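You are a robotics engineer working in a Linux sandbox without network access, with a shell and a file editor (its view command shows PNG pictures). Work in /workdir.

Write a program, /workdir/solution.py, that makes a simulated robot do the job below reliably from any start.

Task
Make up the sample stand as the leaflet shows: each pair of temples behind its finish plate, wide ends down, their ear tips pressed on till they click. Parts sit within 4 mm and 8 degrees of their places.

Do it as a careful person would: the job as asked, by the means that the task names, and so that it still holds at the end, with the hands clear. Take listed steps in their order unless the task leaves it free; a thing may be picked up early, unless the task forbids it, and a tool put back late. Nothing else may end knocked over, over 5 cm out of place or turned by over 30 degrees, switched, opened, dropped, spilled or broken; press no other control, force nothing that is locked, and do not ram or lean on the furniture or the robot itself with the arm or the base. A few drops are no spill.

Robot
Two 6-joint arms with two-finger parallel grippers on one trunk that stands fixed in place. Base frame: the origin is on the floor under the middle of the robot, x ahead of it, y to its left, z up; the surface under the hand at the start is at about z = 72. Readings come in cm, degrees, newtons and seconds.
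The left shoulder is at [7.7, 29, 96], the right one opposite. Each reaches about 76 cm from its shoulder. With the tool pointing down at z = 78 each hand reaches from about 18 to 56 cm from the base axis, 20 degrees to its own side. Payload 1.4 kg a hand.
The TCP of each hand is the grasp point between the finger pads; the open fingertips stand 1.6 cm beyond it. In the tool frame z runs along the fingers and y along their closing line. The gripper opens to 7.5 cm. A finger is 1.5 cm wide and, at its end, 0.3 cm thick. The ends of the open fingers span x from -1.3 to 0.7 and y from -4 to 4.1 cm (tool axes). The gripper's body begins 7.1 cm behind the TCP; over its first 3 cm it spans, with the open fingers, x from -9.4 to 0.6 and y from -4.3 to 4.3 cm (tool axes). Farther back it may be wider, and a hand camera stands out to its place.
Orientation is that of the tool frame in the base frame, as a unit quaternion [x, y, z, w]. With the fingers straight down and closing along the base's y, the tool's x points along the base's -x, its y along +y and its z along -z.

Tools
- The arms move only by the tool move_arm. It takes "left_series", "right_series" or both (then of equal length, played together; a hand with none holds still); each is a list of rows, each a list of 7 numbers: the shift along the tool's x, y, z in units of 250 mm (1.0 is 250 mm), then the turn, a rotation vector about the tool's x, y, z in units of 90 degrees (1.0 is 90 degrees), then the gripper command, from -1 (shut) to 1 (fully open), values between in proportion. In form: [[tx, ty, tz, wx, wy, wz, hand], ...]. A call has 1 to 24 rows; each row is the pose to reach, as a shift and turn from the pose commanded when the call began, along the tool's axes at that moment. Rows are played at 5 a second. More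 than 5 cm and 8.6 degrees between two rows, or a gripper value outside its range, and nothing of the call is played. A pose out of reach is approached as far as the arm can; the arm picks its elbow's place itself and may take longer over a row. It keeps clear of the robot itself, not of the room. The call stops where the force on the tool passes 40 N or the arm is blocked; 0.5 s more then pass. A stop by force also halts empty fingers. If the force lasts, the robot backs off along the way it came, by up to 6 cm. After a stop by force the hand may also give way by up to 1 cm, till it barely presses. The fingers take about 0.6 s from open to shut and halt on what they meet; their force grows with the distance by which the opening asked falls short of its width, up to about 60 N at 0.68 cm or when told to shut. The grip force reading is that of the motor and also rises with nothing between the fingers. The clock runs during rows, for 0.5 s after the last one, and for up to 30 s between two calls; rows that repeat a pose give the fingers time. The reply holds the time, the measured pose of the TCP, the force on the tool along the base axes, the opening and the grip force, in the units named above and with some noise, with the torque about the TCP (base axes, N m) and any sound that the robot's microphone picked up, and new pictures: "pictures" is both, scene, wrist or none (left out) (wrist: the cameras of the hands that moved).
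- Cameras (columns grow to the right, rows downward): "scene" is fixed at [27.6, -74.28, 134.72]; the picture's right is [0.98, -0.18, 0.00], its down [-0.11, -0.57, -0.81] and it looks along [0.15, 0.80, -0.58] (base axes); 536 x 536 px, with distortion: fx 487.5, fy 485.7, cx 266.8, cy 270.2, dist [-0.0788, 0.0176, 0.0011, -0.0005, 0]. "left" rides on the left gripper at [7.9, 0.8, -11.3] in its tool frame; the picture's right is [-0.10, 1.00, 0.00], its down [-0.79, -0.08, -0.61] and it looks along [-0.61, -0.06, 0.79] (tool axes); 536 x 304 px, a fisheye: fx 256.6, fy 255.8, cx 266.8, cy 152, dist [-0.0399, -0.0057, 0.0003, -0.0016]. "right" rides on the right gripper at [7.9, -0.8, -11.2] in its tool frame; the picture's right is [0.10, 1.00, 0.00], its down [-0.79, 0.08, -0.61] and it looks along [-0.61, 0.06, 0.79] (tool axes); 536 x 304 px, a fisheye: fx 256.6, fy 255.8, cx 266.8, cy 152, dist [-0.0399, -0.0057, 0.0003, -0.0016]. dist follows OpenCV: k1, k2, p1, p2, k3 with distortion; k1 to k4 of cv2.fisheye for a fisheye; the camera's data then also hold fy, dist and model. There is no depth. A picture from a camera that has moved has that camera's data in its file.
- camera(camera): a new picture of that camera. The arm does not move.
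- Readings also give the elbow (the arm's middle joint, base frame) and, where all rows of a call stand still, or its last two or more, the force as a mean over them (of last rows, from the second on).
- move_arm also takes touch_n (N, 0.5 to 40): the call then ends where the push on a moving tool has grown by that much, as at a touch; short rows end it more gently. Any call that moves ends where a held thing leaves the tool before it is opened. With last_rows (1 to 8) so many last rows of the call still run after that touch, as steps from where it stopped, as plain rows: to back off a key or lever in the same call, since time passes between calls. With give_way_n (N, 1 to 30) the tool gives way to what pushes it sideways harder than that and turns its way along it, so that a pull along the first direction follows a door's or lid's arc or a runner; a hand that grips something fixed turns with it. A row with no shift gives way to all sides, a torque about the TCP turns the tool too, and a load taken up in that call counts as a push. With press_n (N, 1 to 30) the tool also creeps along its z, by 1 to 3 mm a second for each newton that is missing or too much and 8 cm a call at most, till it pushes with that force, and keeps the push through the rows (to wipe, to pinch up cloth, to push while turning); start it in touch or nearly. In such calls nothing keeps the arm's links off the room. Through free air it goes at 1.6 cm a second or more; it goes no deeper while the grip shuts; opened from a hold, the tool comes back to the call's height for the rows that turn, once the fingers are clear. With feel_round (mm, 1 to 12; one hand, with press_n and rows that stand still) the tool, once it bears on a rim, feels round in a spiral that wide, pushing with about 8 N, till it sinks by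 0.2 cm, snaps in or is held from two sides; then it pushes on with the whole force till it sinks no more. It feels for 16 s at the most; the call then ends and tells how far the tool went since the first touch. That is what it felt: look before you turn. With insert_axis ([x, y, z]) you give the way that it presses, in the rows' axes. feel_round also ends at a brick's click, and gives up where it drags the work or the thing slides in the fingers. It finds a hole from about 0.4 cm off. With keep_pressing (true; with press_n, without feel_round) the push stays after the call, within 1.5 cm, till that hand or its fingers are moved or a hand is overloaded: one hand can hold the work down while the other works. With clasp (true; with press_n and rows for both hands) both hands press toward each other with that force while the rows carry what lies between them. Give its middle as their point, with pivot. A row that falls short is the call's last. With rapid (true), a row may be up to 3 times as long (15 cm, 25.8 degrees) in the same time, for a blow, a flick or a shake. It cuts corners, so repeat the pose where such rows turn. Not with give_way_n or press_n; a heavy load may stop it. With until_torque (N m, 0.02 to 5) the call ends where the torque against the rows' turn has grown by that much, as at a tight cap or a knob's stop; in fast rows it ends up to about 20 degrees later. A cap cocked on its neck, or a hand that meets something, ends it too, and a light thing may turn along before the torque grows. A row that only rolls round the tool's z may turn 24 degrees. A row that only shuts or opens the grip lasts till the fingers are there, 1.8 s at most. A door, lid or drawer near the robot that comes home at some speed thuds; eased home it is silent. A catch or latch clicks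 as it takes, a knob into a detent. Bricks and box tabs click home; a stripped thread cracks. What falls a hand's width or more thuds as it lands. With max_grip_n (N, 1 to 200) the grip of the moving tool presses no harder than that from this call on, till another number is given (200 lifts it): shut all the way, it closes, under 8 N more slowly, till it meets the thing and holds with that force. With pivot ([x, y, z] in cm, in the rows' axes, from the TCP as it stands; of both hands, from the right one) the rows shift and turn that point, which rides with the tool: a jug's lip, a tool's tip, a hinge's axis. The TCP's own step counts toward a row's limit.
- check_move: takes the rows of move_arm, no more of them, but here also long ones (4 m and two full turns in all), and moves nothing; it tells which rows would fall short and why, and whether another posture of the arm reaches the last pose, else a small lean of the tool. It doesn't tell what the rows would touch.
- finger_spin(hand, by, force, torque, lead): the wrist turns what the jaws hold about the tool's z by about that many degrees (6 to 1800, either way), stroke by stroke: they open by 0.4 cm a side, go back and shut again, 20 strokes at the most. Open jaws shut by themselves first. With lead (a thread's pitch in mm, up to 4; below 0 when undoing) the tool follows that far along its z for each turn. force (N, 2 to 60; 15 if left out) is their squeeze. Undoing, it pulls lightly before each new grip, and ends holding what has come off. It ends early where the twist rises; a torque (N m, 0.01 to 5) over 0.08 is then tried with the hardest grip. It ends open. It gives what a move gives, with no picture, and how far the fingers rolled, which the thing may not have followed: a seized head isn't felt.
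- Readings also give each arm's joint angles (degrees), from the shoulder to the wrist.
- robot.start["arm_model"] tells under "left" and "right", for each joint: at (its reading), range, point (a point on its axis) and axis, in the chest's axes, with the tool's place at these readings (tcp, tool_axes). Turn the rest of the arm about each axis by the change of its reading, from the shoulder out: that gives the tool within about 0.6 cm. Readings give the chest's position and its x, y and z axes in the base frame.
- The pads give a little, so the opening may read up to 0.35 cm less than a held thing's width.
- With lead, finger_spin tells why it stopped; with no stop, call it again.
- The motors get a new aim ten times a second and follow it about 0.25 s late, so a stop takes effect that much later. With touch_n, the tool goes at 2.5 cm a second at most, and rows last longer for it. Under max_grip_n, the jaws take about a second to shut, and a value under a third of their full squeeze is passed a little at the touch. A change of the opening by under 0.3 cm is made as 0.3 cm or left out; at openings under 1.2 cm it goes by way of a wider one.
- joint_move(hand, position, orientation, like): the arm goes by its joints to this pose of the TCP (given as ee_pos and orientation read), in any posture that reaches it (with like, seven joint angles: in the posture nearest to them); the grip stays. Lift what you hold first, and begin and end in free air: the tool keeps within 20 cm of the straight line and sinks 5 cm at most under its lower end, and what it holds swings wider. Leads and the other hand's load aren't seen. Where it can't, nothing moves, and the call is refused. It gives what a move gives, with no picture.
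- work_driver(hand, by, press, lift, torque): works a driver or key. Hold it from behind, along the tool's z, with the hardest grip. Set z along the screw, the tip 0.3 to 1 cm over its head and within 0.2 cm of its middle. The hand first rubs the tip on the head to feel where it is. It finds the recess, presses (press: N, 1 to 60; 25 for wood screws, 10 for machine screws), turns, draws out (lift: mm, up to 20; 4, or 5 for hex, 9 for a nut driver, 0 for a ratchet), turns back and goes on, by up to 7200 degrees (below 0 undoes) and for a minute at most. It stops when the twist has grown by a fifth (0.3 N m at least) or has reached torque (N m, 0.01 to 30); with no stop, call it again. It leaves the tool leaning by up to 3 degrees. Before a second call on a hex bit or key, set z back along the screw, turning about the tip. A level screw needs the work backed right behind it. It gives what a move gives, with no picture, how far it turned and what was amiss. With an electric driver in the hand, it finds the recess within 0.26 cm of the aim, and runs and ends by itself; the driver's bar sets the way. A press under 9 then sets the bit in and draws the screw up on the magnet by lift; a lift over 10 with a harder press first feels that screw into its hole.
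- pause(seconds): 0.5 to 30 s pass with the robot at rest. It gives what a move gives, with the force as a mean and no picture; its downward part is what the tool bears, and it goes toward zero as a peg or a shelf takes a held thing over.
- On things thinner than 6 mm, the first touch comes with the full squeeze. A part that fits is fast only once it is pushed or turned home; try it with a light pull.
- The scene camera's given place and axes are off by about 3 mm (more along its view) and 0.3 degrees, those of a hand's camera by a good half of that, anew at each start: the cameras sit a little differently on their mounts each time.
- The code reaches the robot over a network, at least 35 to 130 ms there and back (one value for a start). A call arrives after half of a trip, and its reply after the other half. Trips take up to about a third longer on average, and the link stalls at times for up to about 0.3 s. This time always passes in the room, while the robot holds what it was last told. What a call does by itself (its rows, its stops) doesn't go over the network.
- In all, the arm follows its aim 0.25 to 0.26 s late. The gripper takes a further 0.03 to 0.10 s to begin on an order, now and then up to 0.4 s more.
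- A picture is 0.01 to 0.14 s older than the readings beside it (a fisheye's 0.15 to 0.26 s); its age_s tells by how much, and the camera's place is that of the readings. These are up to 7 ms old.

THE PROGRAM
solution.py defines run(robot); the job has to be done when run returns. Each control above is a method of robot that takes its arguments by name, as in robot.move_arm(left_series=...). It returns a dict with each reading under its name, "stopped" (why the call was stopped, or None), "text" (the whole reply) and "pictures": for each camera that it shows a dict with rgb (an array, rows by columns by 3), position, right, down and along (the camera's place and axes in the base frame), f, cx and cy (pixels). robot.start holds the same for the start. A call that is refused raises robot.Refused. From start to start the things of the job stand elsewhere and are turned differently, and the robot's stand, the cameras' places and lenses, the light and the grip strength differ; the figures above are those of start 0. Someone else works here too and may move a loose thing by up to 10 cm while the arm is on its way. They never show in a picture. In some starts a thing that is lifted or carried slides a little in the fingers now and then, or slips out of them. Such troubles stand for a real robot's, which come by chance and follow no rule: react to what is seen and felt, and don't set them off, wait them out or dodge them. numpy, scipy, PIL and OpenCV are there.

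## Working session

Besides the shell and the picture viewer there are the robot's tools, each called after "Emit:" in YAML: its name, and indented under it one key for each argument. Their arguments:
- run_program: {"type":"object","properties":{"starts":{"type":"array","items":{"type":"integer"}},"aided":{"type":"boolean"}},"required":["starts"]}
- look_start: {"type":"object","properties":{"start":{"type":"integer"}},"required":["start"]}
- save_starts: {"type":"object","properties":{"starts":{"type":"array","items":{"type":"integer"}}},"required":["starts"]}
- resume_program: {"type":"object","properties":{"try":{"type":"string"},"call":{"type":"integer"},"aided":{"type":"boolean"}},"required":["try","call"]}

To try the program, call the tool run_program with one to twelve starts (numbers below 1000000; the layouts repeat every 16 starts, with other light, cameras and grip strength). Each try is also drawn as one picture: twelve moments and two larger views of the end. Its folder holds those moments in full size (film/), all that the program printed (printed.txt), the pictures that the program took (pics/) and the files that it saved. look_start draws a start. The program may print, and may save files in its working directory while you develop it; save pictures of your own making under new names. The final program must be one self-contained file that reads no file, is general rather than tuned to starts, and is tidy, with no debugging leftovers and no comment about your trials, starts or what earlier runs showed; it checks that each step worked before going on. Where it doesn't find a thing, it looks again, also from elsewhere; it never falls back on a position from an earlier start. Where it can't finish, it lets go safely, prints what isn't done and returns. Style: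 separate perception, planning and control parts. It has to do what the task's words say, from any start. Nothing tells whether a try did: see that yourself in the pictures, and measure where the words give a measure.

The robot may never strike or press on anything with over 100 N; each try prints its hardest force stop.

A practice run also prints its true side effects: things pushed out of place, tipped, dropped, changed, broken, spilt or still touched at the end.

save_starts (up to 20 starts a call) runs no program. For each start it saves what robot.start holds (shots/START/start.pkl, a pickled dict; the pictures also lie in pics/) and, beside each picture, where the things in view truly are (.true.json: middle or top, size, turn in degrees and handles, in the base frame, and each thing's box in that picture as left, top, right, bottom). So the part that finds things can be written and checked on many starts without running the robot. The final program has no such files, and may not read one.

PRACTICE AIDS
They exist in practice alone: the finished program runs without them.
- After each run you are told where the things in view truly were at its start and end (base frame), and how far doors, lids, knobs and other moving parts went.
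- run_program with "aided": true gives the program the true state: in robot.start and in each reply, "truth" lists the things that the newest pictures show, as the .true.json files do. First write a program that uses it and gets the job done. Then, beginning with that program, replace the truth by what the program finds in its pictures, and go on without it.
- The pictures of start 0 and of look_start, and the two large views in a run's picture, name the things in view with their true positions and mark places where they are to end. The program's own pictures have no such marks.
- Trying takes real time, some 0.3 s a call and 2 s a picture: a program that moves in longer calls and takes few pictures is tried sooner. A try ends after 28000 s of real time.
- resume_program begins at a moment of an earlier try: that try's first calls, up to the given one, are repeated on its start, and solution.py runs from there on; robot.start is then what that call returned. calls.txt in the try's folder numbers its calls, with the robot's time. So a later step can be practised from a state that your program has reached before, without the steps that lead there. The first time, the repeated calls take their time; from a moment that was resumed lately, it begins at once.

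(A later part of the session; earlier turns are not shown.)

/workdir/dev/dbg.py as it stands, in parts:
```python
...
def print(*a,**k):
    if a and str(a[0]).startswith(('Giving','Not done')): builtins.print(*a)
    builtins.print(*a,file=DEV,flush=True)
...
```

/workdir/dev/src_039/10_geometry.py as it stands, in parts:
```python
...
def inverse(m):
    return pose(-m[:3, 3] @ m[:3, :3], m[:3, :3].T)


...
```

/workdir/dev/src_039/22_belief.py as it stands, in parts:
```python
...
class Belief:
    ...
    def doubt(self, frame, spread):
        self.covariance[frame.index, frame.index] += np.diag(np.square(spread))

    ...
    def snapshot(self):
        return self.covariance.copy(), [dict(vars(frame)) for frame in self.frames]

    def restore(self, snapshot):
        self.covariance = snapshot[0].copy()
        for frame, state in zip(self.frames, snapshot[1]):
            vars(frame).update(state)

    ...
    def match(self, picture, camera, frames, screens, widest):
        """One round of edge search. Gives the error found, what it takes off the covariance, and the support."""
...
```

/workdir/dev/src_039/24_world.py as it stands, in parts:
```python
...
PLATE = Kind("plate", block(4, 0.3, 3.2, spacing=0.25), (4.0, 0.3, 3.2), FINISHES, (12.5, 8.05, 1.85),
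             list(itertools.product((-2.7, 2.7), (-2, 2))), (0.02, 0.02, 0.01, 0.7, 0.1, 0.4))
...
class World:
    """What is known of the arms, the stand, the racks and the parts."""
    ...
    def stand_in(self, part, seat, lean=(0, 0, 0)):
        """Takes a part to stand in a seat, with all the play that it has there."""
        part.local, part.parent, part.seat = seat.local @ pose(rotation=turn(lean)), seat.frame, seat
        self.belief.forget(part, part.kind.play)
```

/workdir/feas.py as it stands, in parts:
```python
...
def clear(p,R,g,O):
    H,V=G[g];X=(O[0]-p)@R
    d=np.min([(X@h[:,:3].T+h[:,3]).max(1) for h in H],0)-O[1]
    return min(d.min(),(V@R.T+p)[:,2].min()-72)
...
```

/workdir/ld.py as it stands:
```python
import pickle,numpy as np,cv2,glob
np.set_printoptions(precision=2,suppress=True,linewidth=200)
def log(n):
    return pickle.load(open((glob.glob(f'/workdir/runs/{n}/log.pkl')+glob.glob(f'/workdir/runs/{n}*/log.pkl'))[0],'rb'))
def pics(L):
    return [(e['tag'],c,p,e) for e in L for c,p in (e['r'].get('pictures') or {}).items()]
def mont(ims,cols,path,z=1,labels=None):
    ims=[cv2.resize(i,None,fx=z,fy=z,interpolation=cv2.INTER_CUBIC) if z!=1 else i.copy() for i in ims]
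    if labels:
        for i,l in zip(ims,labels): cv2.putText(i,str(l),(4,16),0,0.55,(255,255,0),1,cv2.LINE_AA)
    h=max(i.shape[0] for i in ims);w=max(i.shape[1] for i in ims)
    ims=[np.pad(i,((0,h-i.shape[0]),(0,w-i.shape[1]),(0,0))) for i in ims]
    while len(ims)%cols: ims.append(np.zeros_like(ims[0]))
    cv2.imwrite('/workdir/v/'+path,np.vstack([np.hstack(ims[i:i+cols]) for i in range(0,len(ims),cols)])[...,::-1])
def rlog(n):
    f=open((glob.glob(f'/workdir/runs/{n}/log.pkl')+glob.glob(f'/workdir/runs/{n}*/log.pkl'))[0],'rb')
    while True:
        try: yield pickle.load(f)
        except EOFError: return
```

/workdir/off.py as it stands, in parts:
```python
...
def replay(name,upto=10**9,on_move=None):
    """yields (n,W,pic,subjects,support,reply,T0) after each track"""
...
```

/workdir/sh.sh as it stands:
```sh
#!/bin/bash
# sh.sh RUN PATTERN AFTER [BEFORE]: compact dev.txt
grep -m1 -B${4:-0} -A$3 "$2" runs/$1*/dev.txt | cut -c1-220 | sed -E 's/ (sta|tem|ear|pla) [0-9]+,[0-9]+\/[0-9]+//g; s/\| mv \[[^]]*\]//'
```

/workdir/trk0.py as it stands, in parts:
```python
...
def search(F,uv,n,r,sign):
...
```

```bash
cd /workdir && ./sh.sh 039_start119 "PLACE copper plate" 30 14; cat t57.py; cat t58.py; cat off.py
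```

```text
  1020 l  56/44 - 64/23 T-e [ 0.1  1.4 -0.5] tilt 3(1) z 74.0
   dip True foot [ 0.03 -0.03 -0.75]
  1023 r  62/35 - 49/24 T-e [-0.7  1.9 -0.3] tilt 3(1) z 74.0
  1023 l  56/44 - 62/23 T-e [-0.   1.6 -0.5] tilt 3(1) z 74.0
   home foot [ 0.04 -0.07 -0.75]
  1026 l  56/52 T-e [0.3 0.2 0. ] tilt 0(0) z 74.0
[1026 1607s] placed [-0.09 -0.21 -0.2 ] cpu 224
[1026 1607s] PICK copper plate right hand, yaw 90, pitch 60, depth 1.15
  1029 r  68/36 68/36 57/54 T-e [-3.  -3.7  0.1] tilt 0(1) z 73.2
  1033 r  68/36 68/36 63/52 T-e [-3.4 -3.8  0.2] tilt 0(1) z 73.2
  1037 r  - - 79/34 T-e [-3.7 -3.1  0.3] tilt 0(1) z 73.2
  1040 r  - T-e [-5.  -2.9  0.4] tilt 0(1) z 73.2
  1043 r  93/30 T-e [-7.5 -1.   0.9] tilt 1(1) z 75.6
[1043 1631s] picked w 3.89 off [ 0.04 -0.06 -0.31] [ 1.34  1.03 -0.52]
[1043 1631s] PLACE copper plate stand [ 3.6 -2.6  2. ] copper
  1050 l  72/43 89/24 88/24 T-e [-2.4 -1.8 -0.3] tilt 1(1) z 75.7
  1050 r  79/50 76/9 59/4 T-e [ 0.6 -0.3 -0.8] tilt 1(1) z 75.7
  1055 l  68/43 89/24 90/24 T-e [ 0.2  0.2 -0.7] tilt 0(2) z 75.3
  1055 r  78/50 75/10 81/10 T-e [ 0.6 -0.1 -0.5] tilt 0(3) z 75.3
  1061 l  65/43 90/24 89/24 T-e [ 0.5 -0.3 -1.6] tilt 3(2) z 75.2
  1061 r  80/50 74/10 82/10 T-e [ 0.1 -0.4 -0.9] tilt 3(3) z 75.2
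  1065 l  67/42 89/24 90/24 T-e [ 0.4 -0.2 -1.4] tilt 3(3) z 75.2
  1065 r  80/50 74/10 83/10 T-e [ 0.  -0.3 -0.8] tilt 3(3) z 75.2
  1067 l  68/42 88/24 90/24 T-e [-0.1 -0.5 -1.2] tilt 3(4) z 75.2
  1067 r  80/50 75/10 83/10 T-e [-0.1 -0.3 -0.8] tilt 3(4) z 75.2
  1071 l  69/42 89/24 90/24 T-e [ 0.8 -0.4 -1.5] tilt 3(4) z 75.2
  1071 r  80/50 74/10 80/10 T-e [ 0.7 -0.4 -0.8] tilt 3(4) z 75.2
  1073 l  66/42 89/24 90/24 T-e [ 0.7 -0.6 -1.4] tilt 3(4) z 75.2
  1073 r  82/50 74/10 79/10 T-e [ 0.6 -0.3 -0.8] tilt 3(4) z 75.2
  1075 l  67/42 90/24 89/24 T-e [ 0.7 -0.5 -1.2] tilt 3(4) z 75.2
  1075 r  81/50 74/10 79/10 T-e [ 0.6 -0.3 -0.8] tilt 3(4) z 75.2
  1083 l  60/42 90/24 90/24 T-e [ 0.4  0.3 -1. ] tilt 4(4) z 75.1
  1083 r  81/50 76/10 83/10 T-e [ 0.2  0.1 -0.4] tilt 4(4) z 75.1
  1087 l  64/42 89/24 90/24 T-e [ 0.9 -0.6 -0.6] tilt 3(4) z 75.0
  1087 r  76/68 75/10 83/10 T-e [ 0.5 -0.8 -0.3] tilt 3(4) z 75.0
  1095 l  64/42 90/24 88/24 T-e [ 0.9 -0.6 -0.8] tilt 4(4) z 75.1
  1095 r  77/68 76/10 82/10 T-e [ 0.3 -0.4  0. ] tilt 4(4) z 75.1
   hover [0. 0.] foot [-0.02 -0.07  0.4 ]
   q [ 51.  69.  61.   0. 133.  30.]
  1100 l  55/15 89/24 87/24 T-e [ 0.1 -0.1  0.5] tilt 3(4) z 74.0
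  1100 r  81/28 76/14 86/14 T-e [-0.1 -0.6  0.2] tilt 3(5) z 74.0
   dip True foot [ 0.02 -0.16 -0.72]
  1103 l  49/14 89/24 87/24 T-e [ 0.5  0.6 -0.6] tilt 7(0) z 74.0
  1103 r  84/26 81/13 84/13 T-e [ 0.4  0.6 -0.4] tilt 7(1) z 74.0
   home foot [ 0.03 -0.18 -0.76]
"""T-e per placement: t57.py tag nmax runs"""
from off import *
import collections
tag=sys.argv[1]
for name in sys.argv[3:]:
    out=[];t0=time.process_time()
    for n,W,pic,subj,r,last,T0 in replay(name,int(sys.argv[2])):
        if not isinstance(r,dict): out.append(dict(n=n,gone=str(r)));continue
        if not subj or not isinstance(subj[0],Part): continue
        p=subj[0];e=err(last,p,W);held=p.seat is None
        rec=dict(n=n,cam=pic.name,name=str(p),held=held,own=held and p.parent.side==pic.name,e=None if e is None else 10*e@W.stand.world[:3,:3],pos=apply(inverse(W.stand.world),p.world[:3,3]),
                 sup=r[p].mean if p in r else None,foc=(r[W.focus].mean,r[W.focus].weakest) if W.focus in r else None,slots=(r[W.slots].mean,r[W.slots].count) if W.slots in r else None)
        if held and p.kind is TIP and len(subj)>1:
            t=min(subj[1:],key=lambda t:np.linalg.norm((t.world-p.world)[:2,3]));te=err(last,t,W)
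            rec['te']=None if te is None else 10*te@W.stand.world[:3,:3]
        out.append(rec)
    pickle.dump(out,open('dev/te_%s_%s.pkl'%(tag,name),'wb'));print(name,'cpu',round(time.process_time()-t0))
import pickle,glob,sys,numpy as np,re
np.set_printoptions(precision=1,suppress=True,linewidth=200)
for f in sorted(glob.glob('dev/te_%s_*'%sys.argv[1])):
    R=pickle.load(open(f,'rb'));G=[];name=f.split('_',2)[2][:-4]
    old={}
    for l in open('runs/%s/dev.txt'%name):
        m=re.match(r'  (\d+) ([lr]) .*T-e \[([^\]]*)\]',l)
        if m: old[int(m[1]),m[2]]=np.array(m[3].split(),float)
    for r in R:
        if 'gone' in r: print('  gone',r['n'],r['gone']);continue
        if r['own'] and abs(r['pos'][1])<4 and r['e'] is not None and np.abs(r['e']).max()<15:
            if not G or G[-1][0]!=r['name'] or r["n"]-G[-1][2]>14: G.append([r['name'],r['n'],r['n'],[],[]])
            G[-1][2]=r['n'];G[-1][3].append(r['e']);G[-1][4].append(old.get((r['n'],r['cam'][0]),np.full(3,np.nan)))
    N=np.array([np.median(g[3],0) for g in G]);O=np.array([np.nanmedian(g[4],0) for g in G])
    print(name[-2:],len(G),'rms new',np.sqrt((N**2).mean(0)),'old',np.sqrt(np.nanmean(O**2,0)),' '.join('| %s %d %s(%s)'%(g[0][:2]+g[0].split()[1][:2],g[1],a,b) for g,a,b in zip(G,N,O) if np.abs(a[:2]).max()>1.6))
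"""offline replay of the filter events of a run"""
import os;os.environ['OMP_NUM_THREADS']='1';os.environ['OPENBLAS_NUM_THREADS']='1'
import glob,sys,pickle,time
from ld import *
for _f in sorted(glob.glob('/workdir/src/*.py'))+['/workdir/dev/layouts.py']: exec(compile(open(_f).read(),_f,'exec'))
_s=open('/workdir/dev/dbg.py').read();exec(_s[_s.index('def overlay'):_s.index('REC=None')])
def replay(name,upto=10**9,on_move=None):
    """yields (n,W,pic,subjects,support,reply,T0) after each track"""
    W=World();F=W.belief.frames;pic=None;pics={};used=False;last=None;n=-1;arms={}
    class R: pass
    def dec(x):
        if x[0]=='F': return F[x[1]]
        if x[0]=='S':
            for s in W.seats:
                if s.frame is F[x[2]] and np.allclose(s.local[:2,3],x[3][:2]): return s
            return Seat(TIP,F[x[2]],x[3],x[4],x[5])
        return {'P':lambda:pic,'W':lambda:W,'B':lambda:W.belief,'L':lambda:[dec(y) for y in x[1]],'V':lambda:x[1]}[x[0]]()
    for e in rlog(name):
        if e['call']!='event':
            n+=1;last=e['r']
            if n>upto: return
            if n==0: R.start=last;arms={h:Arm(R,W,h) for h in SIDES}
            for h in SIDES:
                if h+'_series' in e['kw'] or e['kw'].get('hand')==h:
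                    arms[h].take_in(last)
                    if on_move: on_move(n,h,W,e)
            continue
        for f,k in zip(W.fixtures,e['known']): f.known=k
        if e['name']=='track' and used and len(e['a'][1])==1: pic=pics[OTHER[pic.name]]
        for x in e['a']:
            if x[0]=='P' and len(x)>1: pic=pics[x[1]]
        a=[dec(x) for x in e['a']]
        if e['name']=='receive': pic=pics[a[1]]=W.receive(a[1],last['pictures'][a[1]]);used=False;continue
        used=used or e['name']=='track'
        fn=getattr(globals()[e['cls']],e['name']) if e['cls'] else globals()[e['name']]
        T0=W.tools[pic.name].world if pic else None
        try: r=fn(*a,**e['k'])
        except Trouble as t: r=t
        if e['name']=='track': yield n,W,pic,(a[2] if len(a)>2 else []),r,last,T0
YAW={(53.5, 2.6): -84.98, (48.6, 8.2): -95.55, (52.0, -3.5): -102.88, (63.2, -2.8): -84.81, (48.1, 7.1): -47.25, (43.9, -3.6): -83.27, (50.3, 2.8): -81.79, (63.7, 2.1): -92.85}
def err(r,part,W):
    c=apply(part.world,[0,0,part.kind.length/2]);T=[t for t in r.get('truth',[]) if part.colour in t['name'] and part.kind.name in t['name']]
    S=[t for t in r.get('truth',[]) if t['name']=='sample stand']
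    if not T or not S: return None
    S=S[0];true=pose(np.array(S['centre'])-1.9*Z,about(2,YAW.get(tuple(S['centre'][:2]),S['yaw'])))
    return min((apply(W.stand.world@inverse(true),t['centre'])-c for t in T),key=np.linalg.norm)
```

```bash
cd /workdir && cat > t68.py <<'E'
import re,glob,sys
for f in sorted(sum([glob.glob('runs/%s*/dev.txt'%r) for r in sys.argv[2:]],[])):
    L=open(f).read().split('\n');g=None
    for i,l in enumerate(L):
        m=re.search(r'PICK (\w+) '+sys.argv[1]+r' (\w)\w+ hand, yaw (\d+), pitch (-?\d+)',l)
        if m: g=m.groups();seq=[];side=g[1]
        if g and 'picked' in l: seq=[re.search(r'tilt (\d+\(\d+\))',L[i-1])];seq=[seq[0][1] if seq[0] else '?','>']
        elif g and seq:
            m=re.match(r'  \d+ (\w) .*tilt (\d+\(\d+\))',l)
            if m and m[1]==side: seq.append(m[2])
            m=re.search(r'(dip \w+|home) foot \[([^\]]*)\]',l)
            if m: seq.append('%s:y%.2f'%(m[1].replace('dip ',''),float(m[2].split()[1])))
            if 'placed' in l or 'Trying' in l:
                k=[j for j,s in enumerate(seq) if ':' in s]
                if k and k[0]>6: seq=seq[:5]+['..']+seq[k[0]-2:]
                print(f[5:8],f.split('start')[1][:-8],g[0][:3],g[1],g[2],g[3],' '.join(seq[:22]),'' if 'placed' in l else 'X');seq=['+']
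                if 'placed' in l: g=None
E
python t68.py plate 039 | cut -c1-190
```

```text
039 101 gol r 180 56 1(1) > 1(2) 3(1) 1(1) .. 1(1) 1(1) True:y-0.03 2(0) home:y-0.02 0(0) 
039 101 nic r 180 52 1(2) > 3(0) 2(1) 2(1) .. 2(1) 2(1) True:y-0.06 2(0) home:y-0.00 0(1) 
039 101 cop r 90 44 1(1) > 1(0) 1(0) 1(2) .. 1(2) 1(1) True:y0.02 1(1) home:y0.01 0(0) 
039 101 bla r 90 40 1(2) > 3(0) 4(0) 2(1) 3(0) True:y0.15 3(0) home:y0.15 0(1) 
039 102 gol r 90 48 0(1) > 2(3) 4(2) 3(1) 4(2) True:y-0.04 2(1) home:y-0.10 0(1) 
039 102 nic r 90 40 0(1) > 2(10) 8(1) 8(0) 10(2) False:y0.28 8(4) 8(6) 4(4) 4(5) 2(4) 2(4) 2(4) 2(4) 2(4) 2(4) 2(3) True:y0.00 1(0) home:y0.01 0(0) 
039 102 cop r 90 44 1(1) > 3(1) 3(1) 3(1) 4(1) True:y-0.01 3(1) home:y0.02 0(1) 
039 102 bla r 90 44 1(2) > 3(1) 2(0) 2(0) 3(1) True:y-0.01 2(1) home:y0.00 0(0) 
039 104 gol r 90 44 0(1) > 1(1) 2(1) 1(1) 1(1) True:y-0.07 1(1) home:y-0.05 0(1) 
039 104 nic r 90 44 1(2) > 4(2) 2(1) 2(1) 2(1) True:y-0.01 2(1) home:y-0.01 0(0) 
039 104 cop r 90 48 1(1) > 2(1) 2(0) 1(1) .. 1(2) 1(1) True:y0.04 2(0) home:y0.01 0(0) 
039 104 bla r 90 44 1(0) > 2(1) 2(1) 2(0) .. 1(1) 2(1) True:y0.08 1(0) home:y0.07 0(0) 
039 105 gol r 90 48 1(1) > 2(1) 2(1) 1(2) .. 1(3) 1(2) True:y-0.00 2(0) home:y-0.04 0(0) 
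039 105 gol l 90 44 1(0) > 1(1) 2(1) 1(1) .. 1(0) 2(2) True:y-0.09 1(1) home:y-0.13 0(1) 
039 105 nic r 90 48 1(1) > 2(1) 2(1) 1(2) .. 1(2) 1(2) True:y-0.01 3(0) home:y-0.04 0(0) 
039 105 cop r 90 44 1(1) > 0(1) 2(0) 1(2) .. 1(2) 1(1) True:y0.02 1(1) home:y-0.01 0(0) 
039 105 bla r 90 44 1(1) > 2(3) 1(1) 1(3) .. 1(3) 2(3) True:y0.09 1(0) home:y0.04 0(0) 
039 108 gol r 90 48 1(0) > 1(3) 2(1) 4(2) .. 3(2) 3(1) True:y-0.14 2(1) home:y-0.14 0(1) 
039 108 nic r 90 40 1(0) > 2(2) 5(1) 4(0) .. 4(1) 4(2) True:y-0.04 3(1) home:y-0.02 0(0) 
039 108 cop r 90 44 1(1) > 1(2) 1(1) 1(1) 1(1) True:y-0.03 2(1) home:y-0.01 0(1) 
039 108 bla r 90 44 1(1) > 2(1) 2(1) 1(1) .. 1(1) 1(1) True:y0.02 0(1) home:y-0.00 0(1) 
039 109 gol r 90 48 0(3) > 3(1) 2(1) 3(1) 3(2) True:y-0.04 1(0) home:y-0.03 0(1) 
039 109 gol l 90 48 1(1) > 2(1) 4(1) 4(0) .. 4(0) 4(1) True:y0.00 3(1) home:y-0.01 0(0) 
039 109 nic l 90 48 1(2) > 4(0) 5(1) 3(1) 4(1) True:y-0.01 3(0) home:y-0.01 0(0) 
039 109 cop r 90 52 1(1) > 1(3) 4(1) 3(1) .. 3(1) 3(1) True:y0.05 3(0) home:y0.03 3(1) 
039 109 bla r 90 44 1(1) > 1(2) 2(0) 2(1) 2(0) True:y0.05 2(0) home:y0.03 0(0) 
039 111 gol r 90 48 8(0) > 9(3) 7(2) 7(2) .. 6(2) 6(2) True:y-0.05 4(1) home:y-0.06 4(1) 
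039 111 nic r 180 36 4(2) > 7(12) 5(1) 6(1) 5(1) True:y0.01 5(1) 5(1) 3(1) X
039 111 nic r 180 36 + 9(1) 10(1) 10(1) 9(1) .. 10(1) 9(1) False:y-0.03 8(1) 8(1) 8(1) 8(1) 8(1) 8(1) 8(1) 9(1) 9(1) 9(1) 8(1) False:y-0.04 7(1) X
039 111 nic r 180 36 + 7(1) 7(1) 7(1) 7(1) .. 8(1) 3(1) False:y-0.04 2(0) 2(0) 2(0) 2(0) 0(0) False:y-0.03 1(0) 0(1) 1(0) 1(1) 1(1) 1(1) 0(1) X
039 111 nic r 180 36 + 1(1) 2(1) 1(1) 1(1) .. 0(3) 0(3) False:y0.25 2(1) 3(1) 3(1) 2(1) 1(1) False:y0.31 1(1) 1(2) 1(2) 1(2) 1(2) 1(2) 1(2) X
039 111 nic r 180 36 + 4(6) 2(1) 2(1) 3(1) .. 2(1) 2(2) True:y-0.00 3(0) 3(1) 1(0) home:y0.04 0(0) 
039 111 cop r 90 40 1(2) > 1(1) 1(1) 1(1) .. 0(1) 1(1) True:y0.03 0(0) home:y0.02 0(0) 
039 111 bla r 90 40 1(1) > 2(1) 2(0) 2(1) .. 2(1) 2(0) True:y0.12 2(0) home:y0.10 0(0) 
039 114 gol r 90 40 0(0) > X
039 114 gol r 90 40 + 3(6) 3(0) 3(1) 3(1) .. 3(1) 3(0) True:y-0.05 2(1) home:y-0.03 0(1) 
039 114 nic r 90 40 1(0) > 2(2) 1(1) 0(2) 0(1) True:y-0.02 2(0) home:y0.01 0(0) 
039 114 cop r 90 40 0(2) > 2(3) 2(1) 1(1) .. 1(1) 2(1) True:y-0.04 1(1) home:y-0.05 0(0) 
039 114 bla r 90 40 1(1) > 2(2) 1(1) 1(1) .. 1(1) 0(1) True:y0.05 1(1) home:y0.05 0(1) 
039 119 gol r 90 48 1(0) > 1(2) 2(0) 2(1) .. 2(2) 2(1) True:y-0.01 2(0) home:y-0.02 0(0) 
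039 119 gol l 90 40 1(0) > 1(1) 2(0) 2(1) 2(1) True:y-0.10 2(1) home:y-0.06 0(1) 
039 119 nic r 90 48 0(1) > 1(2) 3(0) 2(1) 2(0) True:y-0.02 2(0) home:y-0.04 0(0) 
039 119 nic l 90 44 1(1) > 3(1) 4(0) 3(1) 3(1) True:y-0.03 3(1) home:y-0.07 0(0) 
039 119 cop r 90 60 1(1) > 1(1) 0(3) 3(3) .. 4(4) 3(5) True:y-0.16 7(1) home:y-0.18 8(0) 
039 119 bla r 90 48 1(0) > 2(3) 1(1) 1(1) .. 1(1) 1(1) True:y-0.03 1(0) home:y-0.02 0(0) 
039 122 gol r 90 52 1(1) > 2(2) 1(1) 0(2) .. 1(2) 1(1) True:y-0.04 2(1) home:y-0.07 0(1) 
039 122 nic r 180 36 1(1) > 2(5) 2(2) 3(1) .. 3(0) 3(1) True:y-0.02 3(1) home:y0.01 0(0) 
039 122 cop r 90 44 1(2) > 1(0) 1(1) 2(2) .. 2(2) 1(2) True:y0.04 0(0) home:y0.00 0(0) 
039 122 bla r 90 44 1(1) > 2(2) 1(1) 1(2) .. 1(2) 1(2) True:y0.06 1(1) home:y0.07 0(0) 
039 123 gol r 180 20 1(2) > 1(0) 1(1) 1(1) .. 1(1) 0(2) True:y-0.04 1(1) home:y-0.03 0(0) 
039 123 nic r 180 16 1(2) > 1(2) 2(1) 3(1) .. 3(1) 3(1) True:y-0.07 2(0) home:y-0.04 0(0) 
039 123 cop r 90 44 1(1) > 1(2) 1(1) 1(1) .. 1(1) 1(0) True:y-0.01 1(0) home:y-0.02 0(0) 
039 123 bla r 90 44 1(3) > 2(3) 2(1) 1(0) 1(1) True:y0.01 0(0) home:y0.03 0(1) 
039 99 gol r 90 52 0(2) > 3(2) 4(1) 3(1) .. 2(2) 3(3) True:y-0.02 2(1) home:y-0.05 0(1) 
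039 99 nic r 90 48 1(4) > 4(5) 2(1) 2(1) 2(0) True:y-0.01 2(1) home:y-0.02 0(0) 
039 99 cop r 90 44 8(2) > 7(2) 6(1) 5(1) .. 5(1) 5(1) True:y0.03 4(0) home:y0.04 0(0) 
039 99 bla r 90 44 1(1) > 2(1) 3(2) 2(1) 2(2) True:y-0.01 0(1) home:y0.00 0(0) 
```

```bash
cd /workdir && cat > t69.py <<'E'
"""plate lean after release, from the leave picture and later ones: t69.py runs"""
from off import *
np.set_printoptions(precision=1,suppress=True,linewidth=200)
_tr=World.track;OUT={}
def lean(p): return np.degrees(np.arcsin((inverse(p.seat.world)@p.world)[1,2]))
def track(W,pic,subjects=(),widths=(22,5)):
    plates=[p for p in W.parts if p.kind is PLATE and p.seat and p.seat.frame is W.stand]
    if plates and subjects and subjects[0].seat is not None:
        snap=W.belief.snapshot()
        for p in plates: W.stand_in(p,p.seat);W.belief.doubt(p,(0,0.03,0,4,0,0))
        try:
            s=_tr(W,pic,subjects,widths)
            for p in plates:
                if p in s: OUT.setdefault(str(p),[]).append('%s%s%.0f(%.1f)%d/%d'%('*' if p is subjects[0] else '',pic.name[0],lean(p),np.sqrt(W.belief.covariance[p.index,p.index][3,3]),100*s[p].mean,s[p].count))
        except Gone: pass
        W.belief.restore(snap)
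    return _tr(W,pic,subjects,widths)
World.track=track
for name in sys.argv[1:]:
    OUT.clear();T={}
    for n,W,pic,subj,r,last,T0 in replay(name):
        for t in last.get('truth',[]):
            if 'plate' in t['name'] and 'rack' not in t['name']: T[t['name'].split()[0]]=t['tilt']
    print(name,flush=True)
    for k,v in OUT.items(): print('  ',k,'true',T.get(k.split()[0]),' '.join(v[:16]),flush=True)
E
(timeout 560 python t69.py 039_start119 > /tmp/a.txt 2>&1 &  timeout 560 python t69.py 039_start109 > /tmp/b.txt 2>&1 & ) ; for r in 101 104 109 111 119 123; do echo "== $r"; grep -n -E "went past|did not go" runs/039_start$r/dev.txt; done
```

```text
== 101
474:Trying again: the green ear tip went past its temple
502:Trying again: the green ear tip did not go in
523:Trying again: the green ear tip went past its temple
577:Trying again: the green ear tip went past its temple
677:Trying again: the red ear tip went past its temple
== 104
426:Trying again: the green ear tip went past its temple
== 109
285:Trying again: the brown ear tip went past its temple
353:Trying again: the blue ear tip went past its temple
370:Trying again: the blue ear tip went past its temple
== 111
284:Trying again: the gold temple did not go in
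455:Trying again: the brown ear tip went past its temple
728:Trying again: the nickel plate did not go in
793:Trying again: the nickel plate did not go in
860:Trying again: the nickel plate did not go in
== 119
286:Trying again: the brown ear tip went past its temple
== 123
398:Trying again: the green ear tip went past its temple
```

```bash
cd /workdir && ./sh.sh 039_start101 "went past" 26 22; ./sh.sh 039_start104 "went past" 10 14
```

```text
  843 l  87/16 80/34 83/34 
  843 r  62/22 91/16 93/15 
  846 l  88/16 82/34 84/34 
  846 r  65/22 85/20 89/19 
  851 l  85/16 81/34 84/34 
  851 r  66/22 84/20 88/19 
   hover [0. 0.] foot [-0.05  0.15  0.42]
   q [ 29.  43.  69.  28. 107.  23.]
  856 l  86/16 28/34 85/34 
  856 r  63/22 80/17 90/16 
   dip False foot [-0.02  0.16  0.2 ]
  859 l  89/16 74/34 86/34 
  859 r  64/22 77/18 91/15 
  862 l  88/16 71/34 86/34 
  862 r  66/22 84/17 93/14 
  867 l  82/16 73/34 86/34 
  867 r  65/22 82/17 91/14 
   hover [0.02 0.07] foot [0.   0.17 0.48]
   q [ 29.  46.  64.  30. 108.  23.]
  870 l  83/13 80/31 86/34 
  870 r  68/19 2/23 86/21 
   dip copper temple foot [ 0.07  0.55 -0.86]
Trying again: the green ear tip went past its temple
[880 1493s] PLACE green ear tip stand [0.   0.   7.95] green
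  885 l  90/14 64/34 52/9 
[885 1502s] NO VANTAGE left
  886 r  65/22 88/16 95/15 
  888 r  66/22 82/21 89/21 
  890 r  63/22 86/21 88/20 
   hover [0. 0.] foot [-0.06  0.16  0.35]
   q [ 29.  43.  69.  29. 106.  23.]
  894 r  61/22 3/17 90/17 
   dip False foot [-0.48  1.08  0.09]
  896 r  61/22 90/17 94/14 
  898 r  63/22 90/19 89/16 
  903 r  64/22 91/18 90/15 
  907 r  63/22 90/18 90/17 
  911 r  65/22 89/18 91/15 
   hover [-0.06 -0.  ] foot [-0.03  0.1   0.43]
   q [ 29.  46.  64.  31. 106.  21.]
  915 r  62/22 3/17 90/14 
   dip False foot [-0.38  0.84  0.09]
  917 r  61/22 93/10 93/10 
  919 r  63/22 87/20 89/19 
  923 r  63/22 86/20 88/20 
   hover [-0.02  0.11] foot [-0.05  0.16  0.38]
   q [ 29.  43.  69.  29. 105.  22.]
  927 r  64/22 3/16 89/16 
   dip False foot [-0.49  1.14  0.08]
  730 r  83/22 90/16 94/14 
  734 r  83/22 89/16 92/14 
  736 r  82/22 90/16 93/14 
   hover [0. 0.] foot [-0.03  0.04  0.37]
   q [25. 44. 73. 19. 97.  8.]
  740 r  81/22 89/13 95/11 
   dip False foot [-0.06  0.66  0.18]
  742 r  85/22 91/14 94/12 
  744 r  82/22 84/14 95/11 
  746 r  82/22 88/16 91/14 
   hover [-0.06 -0.  ] foot [-0.01  0.03  0.23]
   q [25. 45. 69. 21. 96.  7.]
  748 r  79/19 84/18 85/19 
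   dip copper temple foot [ 0.02 -0.17 -0.92]
Trying again: the green ear tip went past its temple
[758 1179s] PLACE green ear tip stand [0.   0.   7.95] green
  762 l  89/15 62/34 49/34 
  764 l  89/16 85/34 87/34 
  766 l  93/16 87/34 86/34 
  766 r  83/22 94/11 93/10 
  769 l  91/16 85/34 82/34 
  769 r  83/22 89/16 93/15 
  773 l  89/15 84/34 83/34 
  773 r  84/22 89/17 88/16 
  780 l  89/15 85/34 82/34 
```

```bash
cd /workdir && grep -c "NO VANTAGE" runs/039*/dev.txt; grep -E "PLACE|NO VANT|Trying|placed|dip " runs/039_start101/dev.txt | sed -n '/green/,$p' | cut -c1-110 | head -60
```

```text
runs/039_start101/dev.txt:7
runs/039_start102/dev.txt:1
runs/039_start104/dev.txt:3
runs/039_start105/dev.txt:3
runs/039_start108/dev.txt:2
runs/039_start109/dev.txt:7
runs/039_start111/dev.txt:3
runs/039_start114/dev.txt:2
runs/039_start119/dev.txt:2
runs/039_start122/dev.txt:4
runs/039_start123/dev.txt:1
runs/039_start99/dev.txt:3
[835 1435s] PLACE green ear tip stand [0.   0.   7.95] green
   dip False foot [-0.02  0.16  0.2 ]
   dip copper temple foot [ 0.07  0.55 -0.86]
Trying again: the green ear tip went past its temple
[880 1493s] PLACE green ear tip stand [0.   0.   7.95] green
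[885 1502s] NO VANTAGE left
   dip False foot [-0.48  1.08  0.09]
   dip False foot [-0.38  0.84  0.09]
   dip False foot [-0.49  1.14  0.08]
Trying again: the green ear tip did not go in
[934 1572s] PLACE green ear tip stand [0.   0.   7.95] green
[938 1580s] NO VANTAGE left
   dip False foot [-0.12  0.54  0.18]
   dip copper temple foot [ 0.07 -0.04 -0.8 ]
Trying again: the green ear tip went past its temple
[980 1640s] PLACE green ear tip stand [0.   0.   7.95] green
   dip copper temple foot [ 0.04 -0.12 -1.04]
[1010 1685s] placed [ 2.59  0.39 -0.01] cpu 244
[1021 1706s] PLACE green ear tip stand [0.   0.   7.95] green
   dip False foot [-0.62 -0.27  0.23]
   dip copper temple foot [ 0.09  0.23 -0.92]
Trying again: the green ear tip went past its temple
[1078 1782s] PLACE green ear tip stand [0.   0.   7.95] green
   dip copper temple foot [ 0.05 -0.17 -1.08]
[1106 1816s] placed [3.51 0.16 0.01] cpu 262
[1119 1838s] PLACE red ear tip stand [0.   0.   7.95] red
   dip False foot [-0.04  0.2   0.23]
   dip False foot [-0.13  0.28  0.25]
   dip black temple foot [ 0.04 -0.13 -0.86]
[1187 1919s] placed [ 3.33 -0.18  0.01] cpu 276
[1200 1940s] PLACE red ear tip stand [0.   0.   7.95] red
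   dip False foot [-0.05  0.9   0.2 ]
   dip black temple foot [-0.05  0.17 -0.82]
Trying again: the red ear tip went past its temple
[1245 1997s] PLACE red ear tip stand [0.   0.   7.95] red
   dip black temple foot [ 0.02 -0.05 -1.09]
[1275 2037s] placed [ 0.41 -0.21 -0.05] cpu 289
[1310 2090s] PLACE gold plate stand [-10.8  -2.6   2. ] gold
   dip True foot [-0.   -0.03 -0.78]
[1346 2142s] placed [-0.2   0.2   0.43] cpu 297
Trying again: the nickel plate is not to be seen where it should be
[1384 2192s] PLACE nickel plate stand [-3.6 -2.6  2. ] nickel
   dip True foot [-0.03 -0.06 -0.65]
[1420 2237s] placed [-0.53  0.2   0.08] cpu 303
[1434 2260s] PLACE copper plate stand [ 3.6 -2.6  2. ] copper
   dip True foot [-0.04  0.02 -0.59]
[1464 2299s] placed [-0.35 -0.22 -0.21] cpu 308
[1477 2318s] PLACE black plate stand [10.8 -2.6  2. ] black
   dip True foot [-0.05  0.15 -0.72]
[1499 2345s] placed [ 0.69 -0.   -0.06] cpu 312
[1499 2345s] NO VANTAGE left
[1643 2603s] NO VANTAGE left
[1724 2756s] NO VANTAGE left
[1794 2879s] NO VANTAGE left
[1842 2963s] NO VANTAGE left
```

```bash
cd /workdir && sed -n '/PICK gold plate/,/placed/p' runs/039_start111/dev.txt | cut -c1-200 | sed -E 's/ (sta|tem|ear|pla) [0-9]+,[0-9]+\/[0-9]+//g; s/\| mv \[[^]]*\]//' | head -14;  sed -n '/PICK nickel plate/,/Trying/p' runs/039_start111/dev.txt | cut -c1-200 | sed -E 's/ (sta|tem|ear|pla) [0-9]+,[0-9]+\/[0-9]+//g; s/\| mv \[[^]]*\]//' | head -50
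```

```text
[1310 1798s] PICK gold plate right hand, yaw 90, pitch 48, depth 1.15
  1313 r  69/42 69/42 62/54 T-e [-1.4 -0.2  0.1] tilt 0(2) z 73.2
  1316 r  68/42 68/42 64/53 T-e [-1.4  0.   0.2] tilt 0(2) z 73.2
  1318 r  69/34 69/34 55/52 T-e [-1.4  1.6  0.1] tilt 6(2) z 73.2
  1321 r  67/36 T-e [-1.4  1.4  0.1] tilt 6(2) z 73.2
  1324 r  71/69 T-e [-1.7 -0.2 -0.1] tilt 8(0) z 75.4
[1324 1817s] picked w 3.88 off [-0.16 -0.05 -0.  ] [ 0.26  1.58 -0.41]
[1324 1817s] PLACE gold plate stand [-10.8  -2.6   2. ] gold
  1332 l  67/40 64/24 73/24 T-e [ 0.9  0.4 -0.4] tilt 9(2) z 76.3
  1332 r  69/64 77/11 83/11 T-e [-1.   0.7 -0.1] tilt 9(3) z 76.3
  1335 l  65/40 63/24 71/24 T-e [ 0.3  1.5 -1.6] tilt 7(1) z 75.0
  1335 r  64/64 88/15 82/16 T-e [-1.3  1.3 -0.9] tilt 7(2) z 75.0
  1343 l  72/40 64/24 75/24 T-e [-0.7  0.1 -1.1] tilt 7(2) z 75.1
  1343 r  65/64 84/15 85/15 T-e [-0.9  0.6 -1. ] tilt 7(2) z 75.1
[1361 1870s] PICK nickel plate right hand, yaw 180, pitch 36, depth 1.15
  1365 r  46/49 46/49 62/54 T-e [ 2.1  0.8 -0. ] tilt 0(0) z 73.2
  1370 r  57/50 57/50 63/52 T-e [ 2.   0.9 -0. ] tilt 0(0) z 73.2
  1372 r  48/48 48/48 55/64 T-e [ 1.9  0.8 -0. ] tilt 0(0) z 73.2
  1375 r  40/62 T-e [ 2.7 -0.3 -3.9] tilt 4(2) z 74.8
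[1375 1896s] picked w 0.17 off [-0.11 -0.18  0.21] [ 0.96 -2.3  -2.66]
[1375 1896s] PLACE nickel plate stand [-3.6 -2.6  2. ] nickel
  1380 l  35/65 65/24 38/16 T-e [ 2.8  4.  -1.1] tilt 7(6) z 75.8
  1380 r  39/64 36/24 39/24 T-e [-0.2 -0.8 -0.9] tilt 7(12) z 75.8
  1383 l  30/68 60/24 39/24 T-e [ 0.1 -0.9 -2.3] tilt 5(1) z 74.8
  1383 r  28/66 42/25 46/25 T-e [ 0.4 -0.5 -1.4] tilt 5(1) z 74.8
  1388 l  24/68 59/24 35/24 T-e [ 0.3 -0.8 -1.3] tilt 6(1) z 75.0
  1388 r  24/65 37/25 35/25 T-e [ 0.4 -0.6 -1.5] tilt 6(1) z 75.0
   hover [0. 0.] foot [-0.14  0.23  0.55]
   q [ 35.  45.  91.   7.  55. -39.]
  1393 l  32/45 59/24 41/24 T-e [ 0.3 -0.8 -1.3] tilt 5(1) z 74.0
  1393 r  30/41 33/25 43/25 T-e [ 0.6 -0.5 -1.4] tilt 5(1) z 74.0
   dip True foot [ 0.06  0.01 -0.45]
  1396 l  32/45 60/24 38/24 T-e [ 1.8 -0.8 -2.2] tilt 5(1) z 74.0
  1396 r  30/40 35/25 48/25 T-e [ 1.1 -1.  -1.6] tilt 5(1) z 74.0
  1399 l  30/45 60/23 38/24 T-e [ 0.3  0.2 -1.9] tilt 5(1) z 74.0
  1399 r  28/38 38/24 47/25 T-e [ 0.2 -0.2 -2.4] tilt 5(1) z 74.0
  1402 l  32/45 59/23 26/24 T-e [ 0.8 -0.1 -2. ] tilt 3(1) z 74.0
  1402 r  32/38 37/24 49/25 T-e [ 0.9 -0.  -2.1] tilt 3(1) z 74.0
Trying again: the nickel plate does not go home
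```

```bash
cd /workdir && sleep 200; cat /tmp/a.txt /tmp/b.txt
```

```text
039_start109
   gold plate true 0 *r3(1.2)68/52 *l2(1.2)67/52 *l2(1.2)68/52 *l1(1.6)67/52 *l1(1.1)60/52 l1(1.1)59/61 r-1(1.1)66/61 r-1(1.3)57/61 r1(1.5)43/61 r-0(1.6)49/61 r1(1.3)46/61 r1(1.2)46/61 r1(1.3)43/61 l0(1.3)61/15 r1(1.2)53/61 r1(1.1)49/61
   nickel plate true 0 *l-0(1.1)51/52 r-1(1.1)46/61 r-2(1.1)38/61 l-1(1.0)53/44 r-1(1.3)25/61 l-1(0.9)51/39 r-3(1.3)38/61 r1(1.0)34/61 r0(1.0)31/61 r1(1.0)31/61 l0(1.1)41/61 r-0(1.0)39/61 r-0(0.9)42/61 r0(0.9)39/61 l1(1.1)36/61 r-2(1.2)24/61
   copper plate true 0 *r3(1.4)65/52 r1(1.0)57/61 l-1(1.1)52/61 r0(1.0)52/61 l-1(1.1)52/61 r0(1.1)52/61 r0(0.9)73/54 r0(0.9)72/52 r0(0.8)74/61 l-1(1.2)53/61 r-1(0.9)60/61 r-0(1.4)54/8 r-0(1.3)64/7 r-0(0.8)76/50 l-0(1.2)53/61 r-0(0.9)54/61
   black plate true 0 *r0(1.1)59/52 l-1(1.7)20/39 r-0(0.9)35/61 l-1(1.3)32/61 r0(1.0)24/61 r0(0.8)44/27 l-1(1.3)42/61 r0(0.9)32/61 l-1(1.4)40/61 r-0(0.9)32/35 l0(1.0)35/61 l0(0.9)37/61 l-0(0.9)37/61 l-0(0.9)40/61 l-2(1.3)33/61 r1(1.0)39/39
```

```bash
cd /workdir && (timeout 560 python t69.py 039_start111 > /tmp/c.txt 2>&1 & ); sleep 20; cat /tmp/a.txt
```

```text
039_start119
   gold plate true 0 *r0(1.1)63/52 *l-0(1.0)63/52 *l-1(1.0)61/52 *l-1(1.2)64/52 *l1(1.1)65/52 r-1(1.2)68/61 l-1(1.3)60/45 l-2(1.3)59/39 l-2(1.4)61/42 l-2(1.4)62/34 l0(1.0)50/61 r-1(1.3)73/44 r-1(1.3)65/61 r1(1.5)39/61 r1(1.8)52/61 r0(1.7)50/61
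   nickel plate true 0 *r0(1.2)53/52 *l-1(1.1)53/52 *l-1(1.1)58/52 *l-1(1.3)58/52 *l-1(1.3)59/52 *l0(1.1)56/52 r-2(1.5)44/44 r-2(1.1)64/61 l-0(1.0)63/46 r-1(1.2)38/61 r-1(1.5)52/61 l-0(0.9)62/31 r-0(1.4)45/61 l-0(0.9)56/55 r-1(1.2)48/61 l-1(0.9)45/16
   copper plate true 8 *r-7(1.8)76/52 r-5(1.0)60/61 l-7(1.0)65/61 r-7(0.9)67/61 l-7(0.8)73/56 r-6(1.2)57/61 l-7(0.9)79/13 l-7(0.9)78/10 l-7(0.8)71/61 r-6(1.1)64/61 l-7(0.9)77/33 l-8(0.8)76/33 l-8(0.7)78/54 l-7(0.7)77/56 l-8(0.7)78/56 l-7(0.9)69/61
   black plate true 0 *r0(1.3)65/52 l-0(1.5)30/45 r-0(0.8)52/61 l0(0.9)47/31 l0(0.9)45/29 l-0(0.8)57/50 l-0(0.7)55/50 l-0(1.0)38/61 r-0(1.1)39/61 l0(0.8)39/60 l0(0.8)39/58 l-0(0.7)46/61 l-0(0.7)48/61 l-1(1.1)35/61 r-0(1.0)44/61 l0(0.9)35/61
```

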